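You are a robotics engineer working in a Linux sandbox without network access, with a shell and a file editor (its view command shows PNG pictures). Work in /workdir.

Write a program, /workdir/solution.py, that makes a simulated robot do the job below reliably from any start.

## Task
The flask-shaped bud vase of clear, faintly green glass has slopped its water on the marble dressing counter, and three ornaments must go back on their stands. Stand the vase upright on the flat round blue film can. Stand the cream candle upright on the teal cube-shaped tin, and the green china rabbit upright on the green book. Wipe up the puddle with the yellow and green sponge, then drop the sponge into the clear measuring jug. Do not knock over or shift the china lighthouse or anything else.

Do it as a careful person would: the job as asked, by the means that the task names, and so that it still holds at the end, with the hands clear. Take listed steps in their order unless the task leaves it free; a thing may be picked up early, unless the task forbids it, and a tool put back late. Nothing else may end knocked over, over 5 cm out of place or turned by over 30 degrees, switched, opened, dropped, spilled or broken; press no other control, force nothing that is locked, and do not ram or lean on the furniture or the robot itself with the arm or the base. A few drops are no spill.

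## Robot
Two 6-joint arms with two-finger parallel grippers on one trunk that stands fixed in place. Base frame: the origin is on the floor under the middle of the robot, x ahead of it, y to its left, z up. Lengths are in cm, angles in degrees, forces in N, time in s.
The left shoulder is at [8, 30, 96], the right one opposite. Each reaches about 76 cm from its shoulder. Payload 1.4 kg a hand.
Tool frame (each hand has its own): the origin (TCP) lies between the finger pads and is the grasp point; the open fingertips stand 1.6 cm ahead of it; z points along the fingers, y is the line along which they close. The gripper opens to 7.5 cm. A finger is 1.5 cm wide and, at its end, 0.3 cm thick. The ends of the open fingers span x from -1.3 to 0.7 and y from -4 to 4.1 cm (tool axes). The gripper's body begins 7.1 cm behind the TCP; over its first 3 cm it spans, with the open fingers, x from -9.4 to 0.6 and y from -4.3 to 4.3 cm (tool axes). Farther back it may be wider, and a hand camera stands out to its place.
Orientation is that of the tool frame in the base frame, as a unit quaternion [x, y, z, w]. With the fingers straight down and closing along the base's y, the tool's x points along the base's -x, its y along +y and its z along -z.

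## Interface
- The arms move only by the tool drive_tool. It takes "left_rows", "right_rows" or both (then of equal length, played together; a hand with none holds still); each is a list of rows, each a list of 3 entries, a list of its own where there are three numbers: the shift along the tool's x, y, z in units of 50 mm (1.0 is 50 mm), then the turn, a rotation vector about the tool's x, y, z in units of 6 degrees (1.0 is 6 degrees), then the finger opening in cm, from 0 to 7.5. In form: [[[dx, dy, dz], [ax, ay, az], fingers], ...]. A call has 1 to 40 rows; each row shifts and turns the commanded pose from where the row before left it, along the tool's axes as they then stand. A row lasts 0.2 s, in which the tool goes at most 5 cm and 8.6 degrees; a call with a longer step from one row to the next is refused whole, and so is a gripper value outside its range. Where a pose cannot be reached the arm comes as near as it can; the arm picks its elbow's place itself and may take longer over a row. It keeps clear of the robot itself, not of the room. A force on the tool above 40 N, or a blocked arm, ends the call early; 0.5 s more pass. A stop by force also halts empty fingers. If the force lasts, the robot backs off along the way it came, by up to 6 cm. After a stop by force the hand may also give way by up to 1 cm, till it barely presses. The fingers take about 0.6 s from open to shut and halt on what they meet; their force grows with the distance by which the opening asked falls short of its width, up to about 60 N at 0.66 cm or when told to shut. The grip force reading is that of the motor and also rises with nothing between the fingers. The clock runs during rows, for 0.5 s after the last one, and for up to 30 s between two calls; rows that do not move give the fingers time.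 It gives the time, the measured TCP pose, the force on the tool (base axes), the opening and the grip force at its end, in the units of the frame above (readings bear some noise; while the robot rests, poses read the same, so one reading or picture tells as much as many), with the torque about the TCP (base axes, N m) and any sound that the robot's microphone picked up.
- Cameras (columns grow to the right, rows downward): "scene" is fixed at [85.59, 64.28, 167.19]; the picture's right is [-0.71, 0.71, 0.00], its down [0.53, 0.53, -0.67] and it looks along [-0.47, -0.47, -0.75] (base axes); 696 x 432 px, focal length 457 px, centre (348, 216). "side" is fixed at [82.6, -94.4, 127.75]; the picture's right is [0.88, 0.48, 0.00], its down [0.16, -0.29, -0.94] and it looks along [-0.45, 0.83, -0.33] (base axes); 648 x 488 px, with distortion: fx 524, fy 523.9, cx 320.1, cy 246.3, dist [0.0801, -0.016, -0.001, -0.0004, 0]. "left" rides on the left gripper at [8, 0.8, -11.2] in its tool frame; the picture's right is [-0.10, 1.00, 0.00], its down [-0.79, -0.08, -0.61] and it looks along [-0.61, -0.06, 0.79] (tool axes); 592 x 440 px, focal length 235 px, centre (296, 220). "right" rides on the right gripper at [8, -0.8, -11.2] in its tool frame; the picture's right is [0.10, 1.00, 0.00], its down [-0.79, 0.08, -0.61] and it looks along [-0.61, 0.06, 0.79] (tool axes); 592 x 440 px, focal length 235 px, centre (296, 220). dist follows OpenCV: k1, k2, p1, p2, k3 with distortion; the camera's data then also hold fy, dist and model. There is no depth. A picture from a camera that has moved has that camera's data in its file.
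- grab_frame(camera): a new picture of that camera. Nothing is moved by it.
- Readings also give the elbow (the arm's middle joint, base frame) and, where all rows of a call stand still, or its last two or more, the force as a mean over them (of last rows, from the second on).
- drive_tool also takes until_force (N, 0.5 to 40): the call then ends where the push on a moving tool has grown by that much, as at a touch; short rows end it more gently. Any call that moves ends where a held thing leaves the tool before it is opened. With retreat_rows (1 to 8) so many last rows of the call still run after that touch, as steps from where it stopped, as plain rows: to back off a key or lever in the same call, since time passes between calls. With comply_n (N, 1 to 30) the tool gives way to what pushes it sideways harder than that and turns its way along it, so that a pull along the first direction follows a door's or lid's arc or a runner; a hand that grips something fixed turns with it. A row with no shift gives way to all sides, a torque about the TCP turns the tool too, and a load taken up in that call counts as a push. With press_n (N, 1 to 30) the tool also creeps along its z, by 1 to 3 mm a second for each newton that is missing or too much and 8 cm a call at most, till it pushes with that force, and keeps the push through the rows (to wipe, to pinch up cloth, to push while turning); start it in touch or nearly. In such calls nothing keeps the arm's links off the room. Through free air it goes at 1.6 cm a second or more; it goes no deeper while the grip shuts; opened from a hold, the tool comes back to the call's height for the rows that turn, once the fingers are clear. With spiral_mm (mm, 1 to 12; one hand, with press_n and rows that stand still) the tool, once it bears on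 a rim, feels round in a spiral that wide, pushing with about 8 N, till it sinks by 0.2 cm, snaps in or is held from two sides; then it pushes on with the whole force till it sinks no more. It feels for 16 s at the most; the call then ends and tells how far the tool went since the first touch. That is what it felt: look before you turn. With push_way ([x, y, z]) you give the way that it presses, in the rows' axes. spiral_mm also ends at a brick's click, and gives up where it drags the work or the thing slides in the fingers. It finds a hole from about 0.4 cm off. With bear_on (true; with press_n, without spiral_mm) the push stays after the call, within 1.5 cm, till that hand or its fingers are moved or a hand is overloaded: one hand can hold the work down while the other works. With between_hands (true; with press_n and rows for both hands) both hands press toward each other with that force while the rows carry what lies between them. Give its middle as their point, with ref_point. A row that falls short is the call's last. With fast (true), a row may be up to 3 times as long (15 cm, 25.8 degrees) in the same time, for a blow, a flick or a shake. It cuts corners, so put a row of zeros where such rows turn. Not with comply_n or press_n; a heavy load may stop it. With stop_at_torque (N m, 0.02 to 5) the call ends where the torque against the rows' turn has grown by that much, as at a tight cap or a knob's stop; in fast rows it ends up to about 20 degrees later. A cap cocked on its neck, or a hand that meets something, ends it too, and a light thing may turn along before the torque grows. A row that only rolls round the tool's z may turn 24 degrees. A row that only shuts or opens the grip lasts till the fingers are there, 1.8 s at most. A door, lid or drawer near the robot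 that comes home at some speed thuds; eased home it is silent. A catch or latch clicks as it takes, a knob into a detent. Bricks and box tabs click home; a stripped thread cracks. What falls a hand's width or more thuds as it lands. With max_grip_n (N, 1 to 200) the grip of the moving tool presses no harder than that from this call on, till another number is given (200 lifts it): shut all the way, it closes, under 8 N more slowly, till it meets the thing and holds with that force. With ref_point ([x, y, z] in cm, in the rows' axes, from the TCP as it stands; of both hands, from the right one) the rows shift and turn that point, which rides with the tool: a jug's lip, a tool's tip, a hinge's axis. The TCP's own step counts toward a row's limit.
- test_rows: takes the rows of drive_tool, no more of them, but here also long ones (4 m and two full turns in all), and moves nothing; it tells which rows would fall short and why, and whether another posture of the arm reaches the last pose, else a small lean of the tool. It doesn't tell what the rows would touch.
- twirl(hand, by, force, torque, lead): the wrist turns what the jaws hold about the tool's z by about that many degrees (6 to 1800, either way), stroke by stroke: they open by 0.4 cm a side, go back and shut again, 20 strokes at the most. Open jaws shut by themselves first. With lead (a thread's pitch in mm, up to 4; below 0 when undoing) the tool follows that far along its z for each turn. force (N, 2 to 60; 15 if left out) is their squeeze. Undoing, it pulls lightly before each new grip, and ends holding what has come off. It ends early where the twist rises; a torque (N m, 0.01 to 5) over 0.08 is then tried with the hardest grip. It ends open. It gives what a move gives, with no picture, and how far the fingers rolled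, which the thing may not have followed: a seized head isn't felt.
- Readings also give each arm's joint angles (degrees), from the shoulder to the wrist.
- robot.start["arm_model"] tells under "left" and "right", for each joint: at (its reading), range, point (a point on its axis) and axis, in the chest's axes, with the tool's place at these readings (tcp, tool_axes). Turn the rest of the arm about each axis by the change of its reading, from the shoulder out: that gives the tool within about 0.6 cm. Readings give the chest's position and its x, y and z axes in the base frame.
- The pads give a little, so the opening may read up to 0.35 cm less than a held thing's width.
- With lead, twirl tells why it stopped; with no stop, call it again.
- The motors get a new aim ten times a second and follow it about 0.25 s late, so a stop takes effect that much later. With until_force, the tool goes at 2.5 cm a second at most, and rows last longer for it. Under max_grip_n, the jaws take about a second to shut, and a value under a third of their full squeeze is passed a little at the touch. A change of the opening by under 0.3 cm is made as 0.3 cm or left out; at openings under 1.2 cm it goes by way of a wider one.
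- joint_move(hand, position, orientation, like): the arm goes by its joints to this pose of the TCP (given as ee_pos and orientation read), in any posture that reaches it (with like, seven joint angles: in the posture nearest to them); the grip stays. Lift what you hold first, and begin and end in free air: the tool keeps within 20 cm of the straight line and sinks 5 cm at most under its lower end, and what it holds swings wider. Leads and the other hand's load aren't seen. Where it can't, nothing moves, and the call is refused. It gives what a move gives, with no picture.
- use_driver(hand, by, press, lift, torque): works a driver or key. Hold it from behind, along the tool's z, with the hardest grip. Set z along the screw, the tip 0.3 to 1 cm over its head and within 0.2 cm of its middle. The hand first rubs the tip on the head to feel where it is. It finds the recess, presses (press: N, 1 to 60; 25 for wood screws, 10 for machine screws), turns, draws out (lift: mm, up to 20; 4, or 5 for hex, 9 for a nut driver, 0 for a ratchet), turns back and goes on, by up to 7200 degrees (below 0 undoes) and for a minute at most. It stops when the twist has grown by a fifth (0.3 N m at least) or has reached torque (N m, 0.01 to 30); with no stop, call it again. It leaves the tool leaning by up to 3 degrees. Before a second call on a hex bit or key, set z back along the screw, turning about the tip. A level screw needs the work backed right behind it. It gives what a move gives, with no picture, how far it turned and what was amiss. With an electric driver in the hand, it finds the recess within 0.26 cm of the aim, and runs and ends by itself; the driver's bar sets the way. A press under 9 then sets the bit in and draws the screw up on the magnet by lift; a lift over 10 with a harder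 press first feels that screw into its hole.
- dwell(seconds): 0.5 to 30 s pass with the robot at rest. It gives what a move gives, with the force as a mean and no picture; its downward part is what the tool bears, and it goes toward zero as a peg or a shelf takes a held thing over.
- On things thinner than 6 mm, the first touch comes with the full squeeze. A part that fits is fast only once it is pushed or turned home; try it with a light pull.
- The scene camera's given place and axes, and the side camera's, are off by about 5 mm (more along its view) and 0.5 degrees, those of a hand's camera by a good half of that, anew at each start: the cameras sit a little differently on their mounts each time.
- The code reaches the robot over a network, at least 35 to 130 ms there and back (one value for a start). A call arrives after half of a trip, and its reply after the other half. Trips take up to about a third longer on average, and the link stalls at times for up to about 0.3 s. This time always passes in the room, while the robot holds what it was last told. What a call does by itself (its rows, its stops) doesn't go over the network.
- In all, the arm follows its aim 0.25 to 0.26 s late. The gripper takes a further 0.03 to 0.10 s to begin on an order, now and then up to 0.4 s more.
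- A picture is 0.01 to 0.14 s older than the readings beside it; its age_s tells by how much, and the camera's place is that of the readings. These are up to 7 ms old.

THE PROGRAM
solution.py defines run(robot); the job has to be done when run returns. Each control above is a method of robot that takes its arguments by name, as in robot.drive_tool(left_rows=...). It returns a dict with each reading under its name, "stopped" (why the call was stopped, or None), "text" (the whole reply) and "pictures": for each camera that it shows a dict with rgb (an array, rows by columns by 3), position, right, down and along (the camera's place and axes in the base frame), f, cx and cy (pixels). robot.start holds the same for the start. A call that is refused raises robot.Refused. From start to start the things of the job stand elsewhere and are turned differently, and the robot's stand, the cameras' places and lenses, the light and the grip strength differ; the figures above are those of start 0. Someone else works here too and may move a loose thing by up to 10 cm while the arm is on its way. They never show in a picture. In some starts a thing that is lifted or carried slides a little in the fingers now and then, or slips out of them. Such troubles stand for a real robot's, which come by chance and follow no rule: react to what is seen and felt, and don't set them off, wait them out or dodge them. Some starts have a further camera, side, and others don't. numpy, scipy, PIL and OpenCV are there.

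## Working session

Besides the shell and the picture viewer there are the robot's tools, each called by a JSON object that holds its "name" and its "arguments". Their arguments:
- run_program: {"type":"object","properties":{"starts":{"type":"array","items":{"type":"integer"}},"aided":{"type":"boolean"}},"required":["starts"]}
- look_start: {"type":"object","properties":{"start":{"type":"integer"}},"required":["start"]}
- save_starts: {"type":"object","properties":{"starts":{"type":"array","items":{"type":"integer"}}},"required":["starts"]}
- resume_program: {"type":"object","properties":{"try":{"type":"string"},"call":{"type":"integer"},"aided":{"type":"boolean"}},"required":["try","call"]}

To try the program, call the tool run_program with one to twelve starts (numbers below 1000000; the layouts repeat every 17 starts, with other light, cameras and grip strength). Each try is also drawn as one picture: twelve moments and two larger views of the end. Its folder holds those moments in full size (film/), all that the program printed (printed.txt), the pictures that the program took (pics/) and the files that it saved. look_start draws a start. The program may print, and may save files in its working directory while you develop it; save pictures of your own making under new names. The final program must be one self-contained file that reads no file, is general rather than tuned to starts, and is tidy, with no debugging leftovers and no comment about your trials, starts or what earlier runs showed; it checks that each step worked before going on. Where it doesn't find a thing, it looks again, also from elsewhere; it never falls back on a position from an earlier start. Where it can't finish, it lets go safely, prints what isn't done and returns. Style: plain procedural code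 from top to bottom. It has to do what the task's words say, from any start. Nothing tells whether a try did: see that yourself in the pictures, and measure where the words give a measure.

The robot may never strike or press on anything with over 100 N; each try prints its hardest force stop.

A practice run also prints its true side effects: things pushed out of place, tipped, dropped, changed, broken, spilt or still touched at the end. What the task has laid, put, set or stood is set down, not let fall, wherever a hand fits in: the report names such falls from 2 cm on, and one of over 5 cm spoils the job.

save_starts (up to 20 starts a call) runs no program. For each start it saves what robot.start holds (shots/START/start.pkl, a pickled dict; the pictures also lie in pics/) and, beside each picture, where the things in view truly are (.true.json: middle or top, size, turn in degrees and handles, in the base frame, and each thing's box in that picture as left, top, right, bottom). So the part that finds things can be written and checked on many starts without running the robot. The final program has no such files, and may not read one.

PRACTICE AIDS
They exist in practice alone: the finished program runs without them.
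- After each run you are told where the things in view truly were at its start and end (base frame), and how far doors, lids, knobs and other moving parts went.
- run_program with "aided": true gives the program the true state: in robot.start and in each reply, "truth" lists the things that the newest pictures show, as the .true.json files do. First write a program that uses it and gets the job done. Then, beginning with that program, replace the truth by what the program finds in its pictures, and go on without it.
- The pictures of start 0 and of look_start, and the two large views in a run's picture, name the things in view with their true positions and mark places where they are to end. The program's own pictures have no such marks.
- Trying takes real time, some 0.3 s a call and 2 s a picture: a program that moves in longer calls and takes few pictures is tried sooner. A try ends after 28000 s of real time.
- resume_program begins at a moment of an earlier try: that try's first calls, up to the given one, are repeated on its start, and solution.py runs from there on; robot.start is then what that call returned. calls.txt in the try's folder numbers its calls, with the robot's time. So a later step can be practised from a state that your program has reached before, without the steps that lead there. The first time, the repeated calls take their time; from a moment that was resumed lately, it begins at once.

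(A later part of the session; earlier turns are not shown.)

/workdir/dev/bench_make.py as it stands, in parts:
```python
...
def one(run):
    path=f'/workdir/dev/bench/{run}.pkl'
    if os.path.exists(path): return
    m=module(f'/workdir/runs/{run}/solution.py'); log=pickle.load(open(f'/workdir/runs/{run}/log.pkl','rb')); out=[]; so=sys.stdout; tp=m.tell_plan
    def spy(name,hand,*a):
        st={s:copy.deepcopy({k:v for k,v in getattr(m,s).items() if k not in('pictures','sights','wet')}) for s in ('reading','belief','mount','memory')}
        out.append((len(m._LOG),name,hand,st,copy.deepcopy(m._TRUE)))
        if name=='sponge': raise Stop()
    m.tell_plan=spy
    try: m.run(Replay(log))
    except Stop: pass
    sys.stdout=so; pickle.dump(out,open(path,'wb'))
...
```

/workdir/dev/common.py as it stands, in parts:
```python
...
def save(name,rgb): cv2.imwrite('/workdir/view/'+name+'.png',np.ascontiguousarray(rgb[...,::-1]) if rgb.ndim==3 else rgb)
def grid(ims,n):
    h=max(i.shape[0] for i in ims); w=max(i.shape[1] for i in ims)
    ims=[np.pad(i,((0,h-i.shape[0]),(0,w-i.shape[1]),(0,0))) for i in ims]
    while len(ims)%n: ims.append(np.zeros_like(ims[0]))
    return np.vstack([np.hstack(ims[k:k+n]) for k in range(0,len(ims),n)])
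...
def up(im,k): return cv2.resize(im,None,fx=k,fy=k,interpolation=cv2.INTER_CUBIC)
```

{"name": "run_program", "arguments": {"starts": [74,75,76,77,79,80,81,82,83,84,85,86]}}

```text
start 74: the program ran to its end; ended at 266 s after 213 calls; force stops 0; side effects: none; picture: runs/018_start74/film.png
truly, at the start (base frame, cm): green glass bud vase middle [46.8, -3.2, 87.5], turned 150.0 degrees; film can middle [60.0, 17.0, 82.0], turned 0.0 degrees; pillar candle middle [41.6, -14.2, 86.0], turned 8.0 degrees; tea tin middle [60.8, -20.3, 85.0], turned 82.0 degrees; china rabbit middle [49.9, -21.6, 86.0], turned -101.0 degrees; book middle [51.0, -50.7, 82.3], turned -73.0 degrees; sponge middle [46.2, 31.1, 82.7]; measuring jug middle [48.4, 48.5, 88.3], turned 75.0 degrees; china lighthouse middle [57.7, -7.2, 87.3], turned -90.0 degrees; photo scanner scan key middle [70.0, -21.0, 86.4], slid to -0.0 (shut 0.0, open 0.4); mounted photo middle [70.5, -36.0, 81.1], turned -93.0 degrees; penlight battery middle [72.0, 29.8, 82.1], turned 0.0 degrees; penlight battery middle [72.0, 33.8, 82.1], turned 0.0 degrees; battery tray middle [72.0, 36.0, 81.6], turned -90.0 degrees; penlight battery middle [72.0, 37.8, 82.1], turned 0.0 degrees; penlight battery middle [72.0, 41.8, 82.1], turned 0.0 degrees
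truly, at the end (base frame, cm): green glass bud vase middle [60.6, 17.1, 89.4], turned 150.0 degrees; film can middle [60.0, 17.0, 82.0], turned 0.0 degrees; pillar candle middle [61.3, -20.4, 94.0], turned 8.0 degrees; tea tin middle [60.8, -20.3, 85.0], turned 82.0 degrees; china rabbit middle [50.6, -51.3, 88.5], turned -101.0 degrees; book middle [51.0, -50.7, 82.3], turned -73.0 degrees; sponge middle [47.1, 46.2, 86.2]; measuring jug middle [48.4, 48.5, 88.3], turned 75.0 degrees; china lighthouse middle [57.7, -7.2, 87.3], turned -90.0 degrees
truly, parts that move: photo scanner scan key slides from 0 (shut) to 4 (open) mm: -0 at the start, -0 to -0 on the way, -0 at the end; keepsakes top drawer slides from 0 (shut) to 360 (open) mm: 0 at the start, 0 to 0 on the way, 0 at the end; photo scanner lamp carriage slides from 0 (shut) to 230 (open) mm: 0 at the start, 0 to 0 on the way, 0 at the end; photo scanner lid turns from 0 (shut) to 100 (open) degrees: -0 at the start, -0 to -0 on the way, -0 at the end; hair dryer switch turns from 0 (shut) to 100 (open) degrees: 0 at the start, 0 to 0 on the way, 0 at the end; packing top drawer slides from 0 (shut) to 360 (open) mm: 0 at the start, 0 to 0 on the way, 0 at the end; moisture meter power key slides from 0 (shut) to 4 (open) mm: -0 at the start, -0 to -0 on the way, -0 at the end
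All done.

start 75: the program ran to its end; ended at 247 s after 196 calls; force stops 0; side effects: none; picture: runs/018_start75/film.png
truly, at the start (base frame, cm): green glass bud vase middle [54.4, -12.8, 87.5], turned 109.0 degrees; film can middle [53.9, 9.9, 82.0], turned 178.0 degrees; pillar candle middle [40.9, -9.8, 86.0], turned -97.0 degrees; tea tin middle [52.9, -30.4, 85.0], turned 170.0 degrees; china rabbit middle [40.2, -26.8, 86.0], turned -159.0 degrees; book middle [48.4, -49.6, 82.3], turned 48.0 degrees; sponge middle [41.6, 24.3, 82.7]; measuring jug middle [42.2, 48.4, 88.3], turned 144.0 degrees; china lighthouse middle [56.2, -3.2, 87.3], turned 168.0 degrees; penlight battery middle [67.0, 29.8, 82.1], turned 0.0 degrees; penlight battery middle [67.0, 33.8, 82.1], turned 0.0 degrees; battery tray middle [67.0, 36.0, 81.6], turned -90.0 degrees; penlight battery middle [67.0, 37.8, 82.1], turned 0.0 degrees; penlight battery middle [67.0, 41.8, 82.1], turned 0.0 degrees; certificate card middle [66.0, 15.0, 81.2], turned -86.0 degrees; certificate card middle [66.0, 15.0, 81.1], turned -90.0 degrees
truly, at the end (base frame, cm): green glass bud vase middle [54.6, 10.5, 89.4], turned 118.0 degrees; film can middle [53.9, 9.9, 82.0], turned 177.0 degrees; pillar candle middle [53.2, -30.7, 94.0], turned -98.0 degrees; tea tin middle [52.9, -30.4, 85.0], turned 170.0 degrees; china rabbit middle [48.6, -49.9, 88.5], turned -159.0 degrees; book middle [48.4, -49.6, 82.3], turned 48.0 degrees; sponge middle [43.2, 47.9, 86.2]; measuring jug middle [42.2, 48.4, 88.3], turned 144.0 degrees; china lighthouse middle [56.2, -3.2, 87.3], turned 168.0 degrees
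truly, parts that move: photo scanner scan key slides from 0 (shut) to 4 (open) mm: -0 at the start, -0 to -0 on the way, -0 at the end; photo scanner lamp carriage slides from 0 (shut) to 230 (open) mm: 0 at the start, 0 to 0 on the way, 0 at the end; keepsakes top drawer slides from 0 (shut) to 360 (open) mm: 0 at the start, 0 to 0 on the way, 0 at the end; photo scanner lid turns from 0 (shut) to 100 (open) degrees: -0 at the start, -0 to -0 on the way, -0 at the end; hair dryer switch turns from 0 (shut) to 100 (open) degrees: 0 at the start, 0 to 0 on the way, 0 at the end; packing top drawer slides from 0 (shut) to 360 (open) mm: 0 at the start, 0 to 0 on the way, 0 at the end; moisture meter power key slides from 0 (shut) to 4 (open) mm: -0 at the start, -0 to -0 on the way, -0 at the end
All done.

start 76: the program ran to its end; ended at 259 s after 207 calls; force stops 0; side effects: none; picture: runs/018_start76/film.png
truly, at the start (base frame, cm): green glass bud vase middle [59.9, 0.8, 87.5], turned -5.0 degrees; film can middle [59.1, 15.4, 82.0], turned 86.0 degrees; pillar candle middle [44.1, -5.6, 86.0], turned 166.0 degrees; tea tin middle [59.1, -20.5, 85.0], turned -2.0 degrees; china rabbit middle [47.4, -22.4, 86.0], turned -25.0 degrees; book middle [46.7, -50.8, 82.3], turned -52.0 degrees; sponge middle [45.1, 31.9, 82.7]; measuring jug middle [52.1, 46.5, 88.3], turned 174.0 degrees; china lighthouse middle [53.4, -11.3, 87.3], turned 87.0 degrees; photo scanner scan key middle [70.0, -21.0, 86.4], slid to -0.0 (shut 0.0, open 0.4); mounted photo middle [70.5, -36.0, 81.1], turned -93.0 degrees; penlight battery middle [72.0, 29.8, 82.1], turned 0.0 degrees; penlight battery middle [72.0, 33.8, 82.1], turned 0.0 degrees; battery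 tray middle [72.0, 36.0, 81.6], turned -90.0 degrees; penlight battery middle [72.0, 37.8, 82.1], turned 0.0 degrees; penlight battery middle [72.0, 41.8, 82.1], turned 0.0 degrees
truly, at the end (base frame, cm): green glass bud vase middle [60.0, 15.2, 89.4], turned -4.0 degrees; film can middle [59.1, 15.4, 82.0], turned 86.0 degrees; pillar candle middle [59.8, -20.6, 94.0], turned 166.0 degrees; tea tin middle [59.1, -20.5, 85.0], turned -2.0 degrees; china rabbit middle [46.5, -50.4, 88.5], turned -25.0 degrees; book middle [46.7, -50.8, 82.3], turned -52.0 degrees; sponge middle [53.5, 46.9, 86.2]; measuring jug middle [52.1, 46.5, 88.3], turned 174.0 degrees; china lighthouse middle [53.4, -11.3, 87.3], turned 87.0 degrees
truly, parts that move: photo scanner scan key slides from 0 (shut) to 4 (open) mm: -0 at the start, -0 to -0 on the way, -0 at the end; photo scanner lamp carriage slides from 0 (shut) to 230 (open) mm: 0 at the start, 0 to 0 on the way, 0 at the end; keepsakes top drawer slides from 0 (shut) to 360 (open) mm: 0 at the start, 0 to 0 on the way, 0 at the end; photo scanner lid turns from 0 (shut) to 100 (open) degrees: -0 at the start, -0 to -0 on the way, -0 at the end; moisture meter power key slides from 0 (shut) to 4 (open) mm: -0 at the start, -0 to -0 on the way, -0 at the end; packing top drawer slides from 0 (shut) to 360 (open) mm: 0 at the start, 0 to 0 on the way, 0 at the end
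All done.

start 77: the program ran to its end; ended at 265 s after 200 calls; force stops 0; side effects: none; picture: runs/018_start77/film.png
truly, at the start (base frame, cm): green glass bud vase middle [65.2, 4.8, 87.5], turned -107.0 degrees; film can middle [65.0, 17.0, 82.0], turned 0.0 degrees; pillar candle middle [50.1, -10.7, 86.0], turned 80.0 degrees; tea tin middle [62.8, -22.9, 85.0], turned 108.0 degrees; china rabbit middle [51.2, -24.9, 86.0], turned -67.0 degrees; book middle [55.7, -43.4, 82.3], turned -40.0 degrees; sponge middle [49.5, 25.0, 82.7]; measuring jug middle [58.7, 46.3, 88.3], turned 88.0 degrees; china lighthouse middle [59.1, -10.5, 87.3], turned 160.0 degrees; photo scanner scan key middle [75.0, -21.0, 86.4], slid to -0.0 (shut 0.0, open 0.4); mounted photo middle [75.5, -36.0, 81.1], turned -93.0 degrees; penlight battery middle [77.0, 29.8, 82.1], turned 0.0 degrees; penlight battery middle [77.0, 33.8, 82.1], turned 0.0 degrees; battery tray middle [77.0, 36.0, 81.6], turned -90.0 degrees; penlight battery middle [77.0, 37.8, 82.1], turned 0.0 degrees; penny coin middle [58.0, 64.0, 81.5], turned -78.0 degrees
truly, at the end (base frame, cm): green glass bud vase middle [65.9, 16.9, 89.4], turned -107.0 degrees; film can middle [65.0, 17.0, 82.0], turned 0.0 degrees; pillar candle middle [63.8, -22.5, 94.0], turned 80.0 degrees; tea tin middle [62.8, -22.9, 85.0], turned 108.0 degrees; china rabbit middle [55.8, -43.3, 88.5], turned -77.0 degrees; book middle [55.7, -43.4, 82.3], turned -40.0 degrees; sponge middle [58.9, 44.7, 85.9]; measuring jug middle [58.8, 46.2, 88.3], turned 89.0 degrees; china lighthouse middle [59.1, -10.5, 87.3], turned 160.0 degrees
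truly, parts that move: photo scanner scan key slides from 0 (shut) to 4 (open) mm: -0 at the start, -0 to -0 on the way, -0 at the end; keepsakes top drawer slides from 0 (shut) to 360 (open) mm: 0 at the start, 0 to 0 on the way, 0 at the end; photo scanner lamp carriage slides from 0 (shut) to 230 (open) mm: 0 at the start, 0 to 0 on the way, 0 at the end; photo scanner lid turns from 0 (shut) to 100 (open) degrees: -0 at the start, -0 to -0 on the way, -0 at the end; moisture meter power key slides from 0 (shut) to 4 (open) mm: -0 at the start, -0 to -0 on the way, -0 at the end; packing top drawer slides from 0 (shut) to 360 (open) mm: 0 at the start, 0 to 0 on the way, 0 at the end; hair dryer switch turns from 0 (shut) to 100 (open) degrees: 0 at the start, 0 to 0 on the way, 0 at the end
All done.

start 79: the program ran to its end; ended at 428 s after 263 calls; force stops 0; side effects: figurine tipped; picture: runs/018_start79/film.png
truly, at the start (base frame, cm): green glass bud vase middle [62.0, 5.4, 87.5], turned 93.0 degrees; film can middle [65.0, 17.0, 82.0], turned 0.0 degrees; pillar candle middle [54.6, -2.9, 86.0], turned 168.0 degrees; tea tin middle [63.0, -23.3, 85.0], turned 158.0 degrees; china rabbit middle [48.7, -21.5, 86.0], turned 84.0 degrees; book middle [57.8, -50.1, 82.3], turned -24.0 degrees; sponge middle [50.4, 25.2, 82.7]; measuring jug middle [54.5, 50.9, 88.3], turned 90.0 degrees; china lighthouse middle [63.4, -10.6, 87.3], turned 81.0 degrees; photo scanner scan key middle [75.0, -21.0, 86.4], slid to -0.0 (shut 0.0, open 0.4); mounted photo middle [75.5, -36.0, 81.1], turned -93.0 degrees; penlight battery middle [77.0, 29.8, 82.1], turned 0.0 degrees; penlight battery middle [77.0, 33.8, 82.1], turned 0.0 degrees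; battery tray middle [77.0, 36.0, 81.6], turned -90.0 degrees; penlight battery middle [77.0, 37.8, 82.1], turned 0.0 degrees; penny coin middle [58.0, 64.0, 81.5], turned -78.0 degrees
truly, at the end (base frame, cm): green glass bud vase middle [65.4, 16.5, 89.4], turned 103.0 degrees; film can middle [65.0, 17.0, 82.0], turned 0.0 degrees; pillar candle middle [63.8, -23.8, 94.0], turned 172.0 degrees; tea tin middle [63.4, -23.7, 85.0], turned 162.0 degrees; china rabbit middle [64.4, -48.1, 85.4], turned -113.0 degrees; book middle [57.8, -50.1, 82.3], turned -24.0 degrees; sponge middle [54.8, 49.4, 85.9]; measuring jug middle [54.5, 50.9, 88.3], turned 90.0 degrees; china lighthouse middle [63.4, -10.6, 87.3], turned 81.0 degrees
truly, parts that move: photo scanner scan key slides from 0 (shut) to 4 (open) mm: -0 at the start, -0 to -0 on the way, -0 at the end; keepsakes top drawer slides from 0 (shut) to 360 (open) mm: 0 at the start, 0 to 0 on the way, 0 at the end; photo scanner lamp carriage slides from 0 (shut) to 230 (open) mm: 0 at the start, 0 to 0 on the way, 0 at the end; photo scanner lid turns from 0 (shut) to 100 (open) degrees: -0 at the start, -0 to -0 on the way, -0 at the end; hair dryer switch turns from 0 (shut) to 100 (open) degrees: 0 at the start, 0 to 0 on the way, 0 at the end; packing top drawer slides from 0 (shut) to 360 (open) mm: 0 at the start, 0 to 0 on the way, 0 at the end; moisture meter power key slides from 0 (shut) to 4 (open) mm: -0 at the start, -0 to -0 on the way, -0 at the end
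Not done: the rabbit is not seen on the book

start 80: the program ran to its end; ended at 334 s after 258 calls; force stops 0; side effects: none; picture: runs/018_start80/film.png
truly, at the start (base frame, cm): green glass bud vase middle [47.2, 3.1, 87.5], turned -52.0 degrees; film can middle [60.0, 22.0, 82.0], turned 0.0 degrees; pillar candle middle [42.1, -11.9, 86.0], turned 178.0 degrees; tea tin middle [59.6, -15.7, 85.0], turned -76.0 degrees; china rabbit middle [46.2, -19.1, 86.0], turned 88.0 degrees; book middle [52.2, -42.1, 82.3], turned -88.0 degrees; sponge middle [48.2, 28.7, 82.7]; measuring jug middle [48.3, 56.1, 88.3], turned 169.0 degrees; china lighthouse middle [61.3, 1.3, 87.3], turned -165.0 degrees; mounted photo middle [70.5, -31.0, 81.1], turned -93.0 degrees; photo scanner scan key middle [70.0, -16.0, 86.4], slid to -0.0 (shut 0.0, open 0.4); penlight battery middle [72.0, 34.8, 82.1], turned 0.0 degrees; certificate card middle [71.0, 20.0, 81.2], turned -86.0 degrees; certificate card middle [71.0, 20.0, 81.1], turned -90.0 degrees; penlight battery middle [72.0, 38.8, 82.1], turned 0.0 degrees; battery tray middle [72.0, 41.0, 81.6], turned -90.0 degrees
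truly, at the end (base frame, cm): green glass bud vase middle [60.6, 22.1, 89.4], turned -49.0 degrees; film can middle [60.0, 22.0, 82.0], turned 0.0 degrees; pillar candle middle [60.1, -15.6, 94.0], turned -83.0 degrees; tea tin middle [59.6, -15.7, 85.0], turned -76.0 degrees; china rabbit middle [52.2, -42.6, 88.5], turned 87.0 degrees; book middle [52.2, -42.1, 82.3], turned -88.0 degrees; sponge middle [48.9, 56.2, 86.2]; measuring jug middle [48.3, 56.1, 88.3], turned 169.0 degrees; china lighthouse middle [61.3, 1.3, 87.3], turned -165.0 degrees
truly, parts that move: photo scanner scan key slides from 0 (shut) to 4 (open) mm: -0 at the start, -0 to -0 on the way, -0 at the end; keepsakes top drawer slides from 0 (shut) to 360 (open) mm: 0 at the start, 0 to 0 on the way, 0 at the end; photo scanner lamp carriage slides from 0 (shut) to 230 (open) mm: 0 at the start, 0 to 0 on the way, 0 at the end; photo scanner lid turns from 0 (shut) to 100 (open) degrees: -0 at the start, -0 to -0 on the way, -0 at the end; packing top drawer slides from 0 (shut) to 360 (open) mm: 0 at the start, 0 to 0 on the way, 0 at the end; moisture meter power key slides from 0 (shut) to 4 (open) mm: -0 at the start, -0 to -0 on the way, -0 at the end
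All done.

start 81: the program ran to its end; ended at 282 s after 215 calls; force stops 0; side effects: none; picture: runs/018_start81/film.png
truly, at the start (base frame, cm): green glass bud vase middle [60.2, -1.2, 87.5], turned -42.0 degrees; film can middle [60.0, 17.0, 82.0], turned 0.0 degrees; pillar candle middle [46.3, -1.8, 86.0], turned -19.0 degrees; tea tin middle [59.7, -24.7, 85.0], turned 178.0 degrees; china rabbit middle [42.4, -24.6, 86.0], turned 150.0 degrees; book middle [48.8, -49.7, 82.3], turned 135.0 degrees; sponge middle [45.8, 29.6, 82.7]; measuring jug middle [49.7, 47.2, 88.3], turned 156.0 degrees; china lighthouse middle [62.3, -13.9, 87.3], turned -174.0 degrees; penlight battery middle [72.0, 29.8, 82.1], turned 0.0 degrees; penlight battery middle [72.0, 33.8, 82.1], turned 0.0 degrees; battery tray middle [72.0, 36.0, 81.6], turned -90.0 degrees; penlight battery middle [72.0, 37.8, 82.1], turned 0.0 degrees; penlight battery middle [72.0, 41.8, 82.1], turned 0.0 degrees; certificate card middle [71.0, 15.0, 81.2], turned -86.0 degrees; certificate card middle [71.0, 15.0, 81.1], turned -90.0 degrees
truly, at the end (base frame, cm): green glass bud vase middle [60.3, 17.1, 89.4], turned -42.0 degrees; film can middle [60.0, 17.0, 82.0], turned 0.0 degrees; pillar candle middle [60.6, -24.8, 94.0], turned -18.0 degrees; tea tin middle [59.7, -24.7, 85.0], turned 178.0 degrees; china rabbit middle [49.1, -49.9, 88.5], turned 117.0 degrees; book middle [48.8, -49.7, 82.3], turned 135.0 degrees; sponge middle [51.3, 46.5, 85.9]; measuring jug middle [49.7, 47.2, 88.3], turned 156.0 degrees; china lighthouse middle [62.3, -13.9, 87.3], turned -174.0 degrees
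truly, parts that move: photo scanner lamp carriage slides from 0 (shut) to 230 (open) mm: 0 at the start, 0 to 0 on the way, 0 at the end; keepsakes top drawer slides from 0 (shut) to 360 (open) mm: 0 at the start, 0 to 0 on the way, 0 at the end; photo scanner scan key slides from 0 (shut) to 4 (open) mm: -0 at the start, -0 to -0 on the way, -0 at the end; photo scanner lid turns from 0 (shut) to 100 (open) degrees: -0 at the start, -0 to -0 on the way, -0 at the end; hair dryer switch turns from 0 (shut) to 100 (open) degrees: 0 at the start, 0 to 0 on the way, 0 at the end; moisture meter power key slides from 0 (shut) to 4 (open) mm: -0 at the start, -0 to -0 on the way, -0 at the end; packing top drawer slides from 0 (shut) to 360 (open) mm: 0 at the start, 0 to 0 on the way, 0 at the end
All done.

start 82: the program ran to its end; ended at 265 s after 205 calls; force stops 0; side effects: none; picture: runs/018_start82/film.png
truly, at the start (base frame, cm): green glass bud vase middle [56.5, -0.8, 87.5], turned -90.0 degrees; film can middle [63.8, 21.0, 82.0], turned -87.0 degrees; pillar candle middle [48.6, -10.7, 86.0], turned -157.0 degrees; tea tin middle [62.5, -23.3, 85.0], turned -49.0 degrees; china rabbit middle [49.7, -22.9, 86.0], turned -46.0 degrees; book middle [53.3, -43.1, 82.3], turned -99.0 degrees; sponge middle [47.9, 22.8, 82.7]; measuring jug middle [56.5, 46.9, 88.3], turned 155.0 degrees; china lighthouse middle [65.7, -7.1, 87.3], turned 168.0 degrees; photo scanner scan key middle [75.0, -21.0, 86.4], slid to -0.0 (shut 0.0, open 0.4); mounted photo middle [75.5, -36.0, 81.1], turned -93.0 degrees; penlight battery middle [77.0, 29.8, 82.1], turned 0.0 degrees; penlight battery middle [77.0, 33.8, 82.1], turned 0.0 degrees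; battery tray middle [77.0, 36.0, 81.6], turned -90.0 degrees; penlight battery middle [77.0, 37.8, 82.1], turned 0.0 degrees; penlight battery middle [77.0, 41.8, 82.1], turned 0.0 degrees
truly, at the end (base frame, cm): green glass bud vase middle [64.4, 21.4, 89.4], turned -90.0 degrees; film can middle [63.8, 21.0, 82.0], turned -87.0 degrees; pillar candle middle [63.0, -23.6, 94.0], turned -157.0 degrees; tea tin middle [62.5, -23.3, 85.0], turned -49.0 degrees; china rabbit middle [53.5, -43.5, 88.5], turned -67.0 degrees; book middle [53.3, -43.1, 82.3], turned -99.0 degrees; sponge middle [58.2, 46.2, 86.0]; measuring jug middle [56.5, 46.9, 88.3], turned 155.0 degrees; china lighthouse middle [65.7, -7.1, 87.3], turned 168.0 degrees
truly, parts that move: photo scanner scan key slides from 0 (shut) to 4 (open) mm: -0 at the start, -0 to -0 on the way, -0 at the end; keepsakes top drawer slides from 0 (shut) to 360 (open) mm: 0 at the start, 0 to 0 on the way, 0 at the end; photo scanner lamp carriage slides from 0 (shut) to 230 (open) mm: 0 at the start, 0 to 0 on the way, 0 at the end; photo scanner lid turns from 0 (shut) to 100 (open) degrees: -0 at the start, -0 to -0 on the way, -0 at the end; hair dryer switch turns from 0 (shut) to 100 (open) degrees: 0 at the start, 0 to 0 on the way, 0 at the end; moisture meter power key slides from 0 (shut) to 4 (open) mm: -0 at the start, -0 to -0 on the way, -0 at the end; packing top drawer slides from 0 (shut) to 360 (open) mm: 0 at the start, 0 to 0 on the way, 0 at the end
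All done.

start 83: the program ran to its end; ended at 260 s after 206 calls; force stops 0; side effects: none; picture: runs/018_start83/film.png
truly, at the start (base frame, cm): green glass bud vase middle [44.3, -3.3, 87.5], turned -96.0 degrees; film can middle [54.0, 15.1, 82.0], turned -91.0 degrees; pillar candle middle [43.2, -13.6, 86.0], turned -158.0 degrees; tea tin middle [52.6, -25.3, 85.0], turned -2.0 degrees; china rabbit middle [37.0, -24.5, 86.0], turned 154.0 degrees; book middle [42.4, -52.0, 82.3], turned -49.0 degrees; sponge middle [39.3, 25.7, 82.7]; measuring jug middle [48.0, 47.2, 88.3], turned 159.0 degrees; china lighthouse middle [54.4, -10.2, 87.3], turned 125.0 degrees; photo scanner scan key middle [65.0, -21.0, 86.4], slid to -0.0 (shut 0.0, open 0.4); mounted photo middle [65.5, -36.0, 81.1], turned -93.0 degrees; penlight battery middle [67.0, 29.8, 82.1], turned 0.0 degrees; penlight battery middle [67.0, 33.8, 82.1], turned 0.0 degrees; battery tray middle [67.0, 36.0, 81.6], turned -90.0 degrees; penlight battery middle [67.0, 37.8, 82.1], turned 0.0 degrees; penlight battery middle [67.0, 41.8, 82.1], turned 0.0 degrees
truly, at the end (base frame, cm): green glass bud vase middle [54.7, 15.6, 89.4], turned -94.0 degrees; film can middle [54.0, 15.1, 82.0], turned -91.0 degrees; pillar candle middle [52.9, -25.7, 94.0], turned -159.0 degrees; tea tin middle [52.6, -25.3, 85.0], turned -2.0 degrees; china rabbit middle [42.7, -51.9, 88.5], turned 153.0 degrees; book middle [42.4, -52.0, 82.3], turned -49.0 degrees; sponge middle [48.2, 47.0, 86.2]; measuring jug middle [48.0, 47.2, 88.3], turned 159.0 degrees; china lighthouse middle [54.4, -10.2, 87.3], turned 125.0 degrees
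truly, parts that move: photo scanner scan key slides from 0 (shut) to 4 (open) mm: -0 at the start, -0 to -0 on the way, -0 at the end; photo scanner lamp carriage slides from 0 (shut) to 230 (open) mm: 0 at the start, 0 to 0 on the way, 0 at the end; keepsakes top drawer slides from 0 (shut) to 360 (open) mm: 0 at the start, 0 to 0 on the way, 0 at the end; photo scanner lid turns from 0 (shut) to 100 (open) degrees: -0 at the start, -0 to -0 on the way, -0 at the end; hair dryer switch turns from 0 (shut) to 100 (open) degrees: 0 at the start, 0 to 0 on the way, 0 at the end; moisture meter power key slides from 0 (shut) to 4 (open) mm: -0 at the start, -0 to -0 on the way, -0 at the end; packing top drawer slides from 0 (shut) to 360 (open) mm: 0 at the start, 0 to 0 on the way, 0 at the end
All done.

start 84: the program ran to its end; ended at 253 s after 197 calls; force stops 0; side effects: none; picture: runs/018_start84/film.png
truly, at the start (base frame, cm): green glass bud vase middle [45.7, -3.0, 87.5], turned -149.0 degrees; film can middle [58.8, 17.6, 82.0], turned -87.0 degrees; pillar candle middle [44.5, -24.4, 86.0], turned -78.0 degrees; tea tin middle [61.8, -20.3, 85.0], turned -5.0 degrees; china rabbit middle [51.6, -13.1, 86.0], turned -15.0 degrees; book middle [53.9, -48.9, 82.3], turned -150.0 degrees; sponge middle [45.2, 29.1, 82.7]; measuring jug middle [47.4, 45.7, 88.3], turned 141.0 degrees; china lighthouse middle [59.4, -6.6, 87.3], turned 1.0 degrees; penlight battery middle [72.0, 29.8, 82.1], turned 0.0 degrees; penlight battery middle [72.0, 33.8, 82.1], turned 0.0 degrees; battery tray middle [72.0, 36.0, 81.6], turned -90.0 degrees; penlight battery middle [72.0, 37.8, 82.1], turned 0.0 degrees; penlight battery middle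 [72.0, 41.8, 82.1], turned 0.0 degrees; certificate card middle [71.0, 15.0, 81.2], turned -86.0 degrees; certificate card middle [71.0, 15.0, 81.1], turned -90.0 degrees
truly, at the end (base frame, cm): green glass bud vase middle [59.7, 18.0, 89.4], turned -149.0 degrees; film can middle [58.8, 17.6, 82.0], turned -87.0 degrees; pillar candle middle [62.4, -20.4, 94.0], turned -78.0 degrees; tea tin middle [61.8, -20.3, 85.0], turned -4.0 degrees; china rabbit middle [53.9, -49.8, 88.5], turned -15.0 degrees; book middle [53.9, -48.9, 82.3], turned -150.0 degrees; sponge middle [48.1, 44.7, 86.2]; measuring jug middle [47.4, 45.7, 88.3], turned 141.0 degrees; china lighthouse middle [59.4, -6.6, 87.3], turned 1.0 degrees
truly, parts that move: keepsakes top drawer slides from 0 (shut) to 360 (open) mm: 0 at the start, 0 to 0 on the way, 0 at the end; photo scanner scan key slides from 0 (shut) to 4 (open) mm: -0 at the start, -0 to -0 on the way, -0 at the end; photo scanner lamp carriage slides from 0 (shut) to 230 (open) mm: 0 at the start, 0 to 0 on the way, 0 at the end; photo scanner lid turns from 0 (shut) to 100 (open) degrees: -0 at the start, -0 to -0 on the way, -0 at the end; hair dryer switch turns from 0 (shut) to 100 (open) degrees: 0 at the start, 0 to 0 on the way, 0 at the end; moisture meter power key slides from 0 (shut) to 4 (open) mm: -0 at the start, -0 to -0 on the way, -0 at the end; packing top drawer slides from 0 (shut) to 360 (open) mm: 0 at the start, 0 to 0 on the way, 0 at the end
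All done.

start 85: the program ran to its end; ended at 253 s after 202 calls; force stops 0; side effects: none; picture: runs/018_start85/film.png
truly, at the start (base frame, cm): green glass bud vase middle [55.5, -2.7, 87.5], turned 150.0 degrees; film can middle [55.0, 12.0, 82.0], turned 0.0 degrees; pillar candle middle [44.4, -14.3, 86.0], turned -180.0 degrees; tea tin middle [53.9, -28.8, 85.0], turned -175.0 degrees; china rabbit middle [38.6, -26.2, 86.0], turned -32.0 degrees; book middle [46.7, -47.0, 82.3], turned 122.0 degrees; sponge middle [40.9, 20.4, 82.7]; measuring jug middle [50.8, 41.3, 88.3], turned 162.0 degrees; china lighthouse middle [53.1, -18.7, 87.3], turned 111.0 degrees; photo scanner scan key middle [65.0, -26.0, 86.4], slid to -0.0 (shut 0.0, open 0.4); penny coin middle [48.0, 59.0, 81.5], turned -78.0 degrees; penlight battery middle [67.0, 28.8, 82.1], turned 0.0 degrees; penlight battery middle [67.0, 32.8, 82.1], turned 0.0 degrees; mounted photo middle [65.5, -41.0, 81.1], turned -93.0 degrees; battery tray middle [67.0, 31.0, 81.6], turned -90.0 degrees; penlight battery middle [67.0, 24.8, 82.1], turned 0.0 degrees
truly, at the end (base frame, cm): green glass bud vase middle [55.4, 11.9, 89.4], turned 150.0 degrees; film can middle [55.0, 12.0, 82.0], turned 0.0 degrees; pillar candle middle [54.4, -28.8, 94.0], turned -179.0 degrees; tea tin middle [53.9, -28.8, 85.0], turned -175.0 degrees; china rabbit middle [46.8, -47.1, 88.5], turned -58.0 degrees; book middle [46.7, -47.0, 82.3], turned 122.0 degrees; sponge middle [51.6, 41.0, 86.2]; measuring jug middle [50.8, 41.3, 88.3], turned 162.0 degrees; china lighthouse middle [53.1, -18.7, 87.3], turned 111.0 degrees; penny coin middle [48.0, 59.0, 81.5], turned -78.0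 degrees; photo scanner scan key middle [65.0, -26.0, 86.4], slid to -0.0 (shut 0.0, open 0.4)
truly, parts that move: photo scanner scan key slides from 0 (shut) to 4 (open) mm: -0 at the start, -0 to -0 on the way, -0 at the end; photo scanner lamp carriage slides from 0 (shut) to 230 (open) mm: 0 at the start, 0 to 0 on the way, 0 at the end; keepsakes top drawer slides from 0 (shut) to 360 (open) mm: 0 at the start, 0 to 0 on the way, 0 at the end; photo scanner lid turns from 0 (shut) to 100 (open) degrees: -0 at the start, -0 to -0 on the way, -0 at the end; hair dryer switch turns from 0 (shut) to 100 (open) degrees: 0 at the start, 0 to 0 on the way, 0 at the end; moisture meter power key slides from 0 (shut) to 4 (open) mm: -0 at the start, -0 to -0 on the way, -0 at the end; packing top drawer slides from 0 (shut) to 360 (open) mm: 0 at the start, 0 to 0 on the way, 0 at the end
All done.

start 86: the program ran to its end; ended at 257 s after 211 calls; force stops 0; side effects: none; picture: runs/018_start86/film.png
truly, at the start (base frame, cm): green glass bud vase middle [62.8, 2.9, 87.5], turned 178.0 degrees; film can middle [64.0, 22.4, 82.0], turned -86.0 degrees; pillar candle middle [47.4, -9.1, 86.0], turned -34.0 degrees; tea tin middle [62.4, -24.4, 85.0], turned -19.0 degrees; china rabbit middle [50.5, -22.8, 86.0], turned 142.0 degrees; book middle [52.7, -42.3, 82.3], turned 152.0 degrees; sponge middle [49.0, 28.6, 82.7]; measuring jug middle [56.4, 49.3, 88.3], turned 32.0 degrees; china lighthouse middle [59.3, -11.1, 87.3], turned 136.0 degrees; photo scanner scan key middle [75.0, -21.0, 86.4], slid to -0.0 (shut 0.0, open 0.4); mounted photo middle [75.5, -36.0, 81.1], turned -93.0 degrees; penlight battery middle [77.0,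 29.8, 82.1], turned 0.0 degrees; penlight battery middle [77.0, 33.8, 82.1], turned 0.0 degrees; battery tray middle [77.0, 36.0, 81.6], turned -90.0 degrees; penlight battery middle [77.0, 37.8, 82.1], turned 0.0 degrees; penny coin middle [58.0, 64.0, 81.5], turned -78.0 degrees
truly, at the end (base frame, cm): green glass bud vase middle [64.5, 22.6, 89.4], turned 178.0 degrees; film can middle [64.0, 22.4, 82.0], turned -86.0 degrees; pillar candle middle [63.2, -24.4, 94.0], turned -34.0 degrees; tea tin middle [62.4, -24.4, 85.0], turned -19.0 degrees; china rabbit middle [53.2, -42.8, 88.5], turned 122.0 degrees; book middle [52.7, -42.3, 82.3], turned 152.0 degrees; sponge middle [55.5, 48.5, 85.9]; measuring jug middle [56.5, 49.3, 88.3], turned 32.0 degrees; china lighthouse middle [59.3, -11.1, 87.3], turned 136.0 degrees
truly, parts that move: photo scanner scan key slides from 0 (shut) to 4 (open) mm: -0 at the start, -0 to -0 on the way, -0 at the end; keepsakes top drawer slides from 0 (shut) to 360 (open) mm: 0 at the start, 0 to 0 on the way, 0 at the end; photo scanner lamp carriage slides from 0 (shut) to 230 (open) mm: 0 at the start, 0 to 0 on the way, 0 at the end; photo scanner lid turns from 0 (shut) to 100 (open) degrees: -0 at the start, -0 to -0 on the way, -0 at the end; hair dryer switch turns from 0 (shut) to 100 (open) degrees: 0 at the start, 0 to 0 on the way, 0 at the end; moisture meter power key slides from 0 (shut) to 4 (open) mm: -0 at the start, -0 to -0 on the way, -0 at the end; packing top drawer slides from 0 (shut) to 360 (open) mm: 0 at the start, 0 to 0 on the way, 0 at the end
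All done.
```

```bash
cd /workdir; cp solution.py dev/final_v1.py; ls runs/018_start79 runs/018_start79/film; cat runs/018_start79/calls.txt | cut -c1-200 | sed -n 60,200p
```

```text
runs/018_start79:
calls.txt
film
film.png
pics
printed.txt
solution.py

runs/018_start79/film:
00_0s.png
01_44s.png
02_66s.png
03_98s.png
04_131s.png
05_162s.png
06_217s.png
07_270s.png
08_311s.png
09_354s.png
10_411s.png
11_428s.png
60 74.0 s drive_tool
61 74.0 s grab_frame
62 76.7 s drive_tool
63 78.0 s drive_tool
64 79.4 s drive_tool
65 79.5 s grab_frame
66 79.6 s grab_frame
67 79.7 s grab_frame
68 86.5 s drive_tool
69 87.4 s drive_tool
70 87.4 s grab_frame
71 87.5 s grab_frame
72 87.7 s grab_frame
73 89.7 s drive_tool
74 89.7 s grab_frame
75 89.9 s grab_frame
76 90.0 s grab_frame
77 92.1 s drive_tool
78 93.1 s drive_tool
79 93.9 s drive_tool
80 94.7 s drive_tool
81 96.4 s drive_tool
82 98.2 s drive_tool
83 98.3 s grab_frame
84 98.4 s grab_frame
85 98.5 s grab_frame
86 100.5 s drive_tool
87 104.6 s drive_tool
88 104.6 s grab_frame
89 104.8 s grab_frame
90 104.9 s grab_frame
91 110.9 s drive_tool
92 111.0 s grab_frame
93 111.1 s grab_frame
94 111.2 s grab_frame
95 113.8 s drive_tool
96 113.9 s grab_frame
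97 114.7 s grab_frame
98 116.6 s drive_tool
99 117.4 s drive_tool
100 117.5 s grab_frame
101 119.1 s drive_tool
102 119.2 s grab_frame
103 120.4 s drive_tool
104 122.7 s drive_tool
105 124.6 s drive_tool
106 124.7 s grab_frame
107 124.8 s grab_frame
108 124.9 s grab_frame
109 131.4 s drive_tool
110 131.5 s grab_frame
111 131.6 s grab_frame
112 131.7 s grab_frame
113 133.9 s drive_tool
114 134.0 s grab_frame
115 134.1 s grab_frame
116 134.2 s grab_frame
117 136.4 s drive_tool
118 137.5 s drive_tool
119 138.5 s drive_tool
120 139.5 s drive_tool
121 140.2 s drive_tool
122 141.6 s drive_tool
123 143.4 s drive_tool
124 143.4 s grab_frame
125 143.5 s grab_frame
126 143.7 s grab_frame
127 151.2 s drive_tool
128 151.3 s grab_frame
129 151.4 s grab_frame
130 151.6 s grab_frame
131 157.9 s drive_tool
132 161.2 s drive_tool
133 161.3 s grab_frame
134 161.5 s grab_frame
135 161.6 s grab_frame
136 161.7 s grab_frame
137 168.4 s drive_tool
138 171.7 s drive_tool
139 175.1 s drive_tool
140 179.5 s drive_tool
141 179.5 s grab_frame
142 179.6 s grab_frame
143 179.7 s grab_frame
144 179.9 s grab_frame
145 187.4 s drive_tool
146 190.8 s drive_tool
147 194.2 s drive_tool
148 198.5 s drive_tool
149 198.6 s grab_frame
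150 198.7 s grab_frame
151 198.9 s grab_frame
152 199.0 s grab_frame
153 206.5 s drive_tool
154 209.9 s drive_tool
155 213.3 s drive_tool
156 216.7 s drive_tool
157 216.8 s grab_frame
158 216.9 s grab_frame
159 217.0 s grab_frame
160 217.1 s grab_frame
161 225.2 s drive_tool
162 228.5 s drive_tool
163 231.8 s drive_tool
164 235.2 s drive_tool
165 235.2 s grab_frame
166 235.4 s grab_frame
167 235.5 s grab_frame
168 235.6 s grab_frame
169 242.3 s drive_tool
170 245.7 s drive_tool
171 250.0 s drive_tool
172 254.1 s drive_tool
173 254.1 s grab_frame
174 254.2 s grab_frame
175 254.4 s grab_frame
176 254.5 s grab_frame
177 262.0 s drive_tool
178 266.2 s drive_tool
179 270.3 s drive_tool
180 273.7 s drive_tool
181 273.8 s grab_frame
182 273.9 s grab_frame
183 274.0 s grab_frame
184 274.1 s grab_frame
185 281.9 s drive_tool
186 285.4 s drive_tool
187 288.7 s drive_tool
188 292.8 s drive_tool
189 292.9 s grab_frame
190 293.0 s grab_frame
191 293.1 s grab_frame
192 293.2 s grab_frame
193 301.0 s drive_tool
194 304.5 s drive_tool
195 307.9 s drive_tool
196 311.4 s drive_tool
197 311.5 s grab_frame
198 311.6 s grab_frame
199 311.9 s grab_frame
200 312.0 s grab_frame
```

View /workdir/runs/018_start79/film.png

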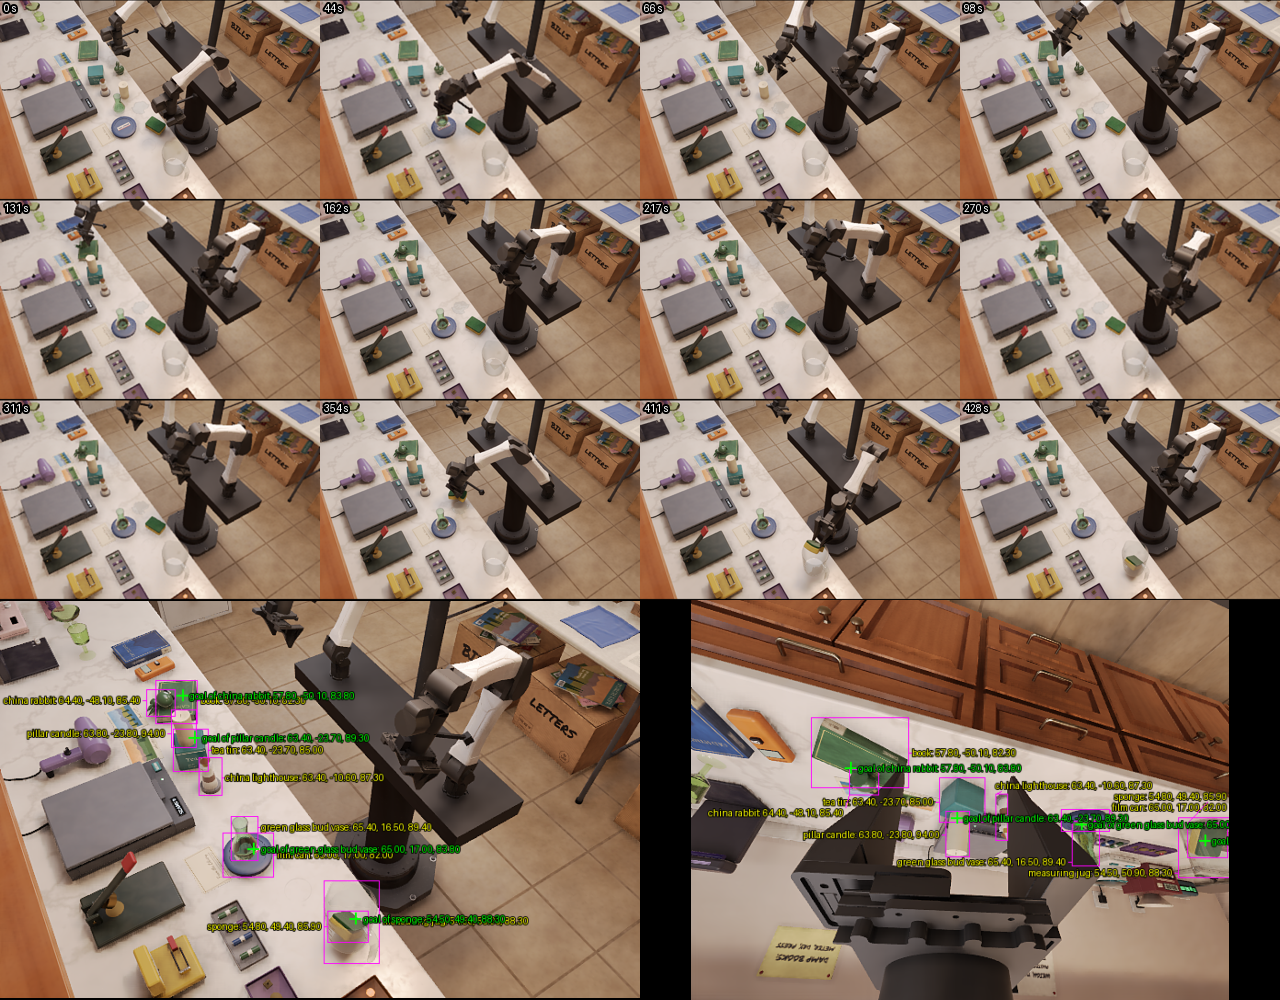

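```bash
cd /workdir; ls runs/018_start79/pics | sed -n 1,400p | tr '\n' ' ' | cut -c1-3000; echo; cat runs/018_start79/pics/$(ls runs/018_start79/pics | grep json | sed -n 50p); cat dev/common.py
```

```text
000_left.json 000_left.png 000_right.json 000_right.png 000_scene.json 000_scene.png 000_side.json 000_side.png 002_scene.json 002_scene.png 004_left.json 004_left.png 005_right.json 005_right.png 007_scene.json 007_scene.png 008_side.json 008_side.png 011_left.json 011_left.png 012_scene.json 012_scene.png 013_side.json 013_side.png 015_left.json 015_left.png 016_left.json 016_left.png 021_left.json 021_left.png 024_left.json 024_left.png 029_left.json 029_left.png 030_scene.json 030_scene.png 031_side.json 031_side.png 034_left.json 034_left.png 035_scene.json 035_scene.png 036_side.json 036_side.png 038_left.json 038_left.png 039_scene.json 039_scene.png 040_side.json 040_side.png 048_left.json 048_left.png 049_scene.json 049_scene.png 050_side.json 050_side.png 053_left.json 053_left.png 054_scene.json 054_scene.png 055_side.json 055_side.png 058_right.json 058_right.png 059_scene.json 059_scene.png 060_side.json 060_side.png 062_right.json 062_right.png 064_right.json 064_right.png 067_right.json 067_right.png 069_right.json 069_right.png 074_right.json 074_right.png 075_scene.json 075_scene.png 076_side.json 076_side.png 080_right.json 080_right.png 081_scene.json 081_scene.png 082_side.json 082_side.png 084_right.json 084_right.png 085_scene.json 085_scene.png 086_side.json 086_side.png 094_right.json 094_right.png 095_scene.json 095_scene.png 096_side.json 096_side.png 100_right.json 100_right.png 101_scene.json 101_scene.png 102_side.json 102_side.png 105_right.json 105_right.png 106_scene.json 106_scene.png 107_side.json 107_side.png 109_right.json 109_right.png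 110_right.json 110_right.png 114_right.json 114_right.png 116_right.json 116_right.png 121_right.json 121_right.png 122_scene.json 122_scene.png 123_side.json 123_side.png 126_right.json 126_right.png 127_scene.json 127_scene.png 128_side.json 128_side.png 130_right.json 130_right.png 131_scene.json 131_scene.png 132_side.json 132_side.png 141_right.json 141_right.png 142_scene.json 142_scene.png 143_side.json 143_side.png 146_right.json 146_right.png 147_scene.json 147_scene.png 148_side.json 148_side.png 152_left.json 152_left.png 153_right.json 153_right.png 154_scene.json 154_scene.png 155_side.json 155_side.png 161_left.json 161_left.png 162_right.json 162_right.png 163_scene.json 163_scene.png 164_side.json 164_side.png 170_left.json 170_left.png 171_right.json 171_right.png 172_scene.json 172_scene.png 173_side.json 173_side.png 179_left.json 179_left.png 180_right.json 180_right.png 181_scene.json 181_scene.png 182_side.json 182_side.png 188_left.json 188_left.png 189_right.json 189_right.png 190_scene.json 190_scene.png 191_side.json 191_side.png 197_left.json 197_left.png 198_right.json 198_right.png 199_scene.json 199_scene.png 200_side.json 200_side.png 206_left.json 206_left.png 207_right.json 207_right.png 208_scene.json 208_scene.png 209_side.json 209_side.png 215_left.json 215_left.png 216_right.json 216_right.png 217_scene.json 217_scene.png 218_side.json 218_si

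{"position": [67.41, -102.57, 137.54], "right": [0.9723, 0.2338, 0.0], "down": [0.1055, -0.4388, -0.8924], "along": [-0.2086, 0.8676, -0.4513], "f": 429.8, "cx": 320.1, "cy": 246.3, "fy": 429.8, "dist": [0.0801, -0.016, -0.001, -0.0004, 0], "model": "radial", "age_s": 0.055}import pickle, json, glob, os, numpy as np, cv2
NAMES=['green glass bud vase','film can','pillar candle','tea tin','china rabbit','book','sponge','measuring jug','china lighthouse']
def load(i):
    s=pickle.load(open(f'/workdir/shots/{i}/start.pkl','rb'))
    T={}
    for f in glob.glob(f'/workdir/shots/{i}/pics/*.true.json'):
        for t in json.load(open(f))['things']:
            T.setdefault(t['name'],t)
    return s,T
def save(name,rgb): cv2.imwrite('/workdir/view/'+name+'.png',np.ascontiguousarray(rgb[...,::-1]) if rgb.ndim==3 else rgb)
def grid(ims,n):
    h=max(i.shape[0] for i in ims); w=max(i.shape[1] for i in ims)
    ims=[np.pad(i,((0,h-i.shape[0]),(0,w-i.shape[1]),(0,0))) for i in ims]
    while len(ims)%n: ims.append(np.zeros_like(ims[0]))
    return np.vstack([np.hstack(ims[k:k+n]) for k in range(0,len(ims),n)])
def runpics(d):
    L=pickle.load(open(d+'/log.pkl','rb')); out=[]
    for r in L:
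        for c,p in r['pictures'].items(): out.append((c,p,r))
    T={}
    for r in L:
        for t in r.get('truth',[]): T.setdefault(t['name'],t)
    return out,T
def up(im,k): return cv2.resize(im,None,fx=k,fy=k,interpolation=cv2.INTER_CUBIC)
```

```bash
cd /workdir/dev; cat > /tmp/m.py <<'E'
import sys; sys.path.insert(0,'/workdir/dev')
from common import *
d='/workdir/runs/018_start79/pics/'
ims=[]
for n in ['110_right','116_right','121_right','126_right','130_right','141_right']:
    im=cv2.imread(d+n+'.png')[...,::-1][:330,120:480].copy(); cv2.putText(im,n,(5,20),0,.6,(255,255,0),2); ims.append(im)
save('a',grid(ims,3))
ims=[]
for n in ['123_side','128_side','132_side','143_side']:
    im=cv2.imread(d+n+'.png')[...,::-1][130:450,180:520].copy(); cv2.putText(im,n,(5,20),0,.6,(255,255,0),2); ims.append(up(im,1.5))
save('b',grid(ims,2))
E
python3 /tmp/m.py
```

```text
(no output)
```

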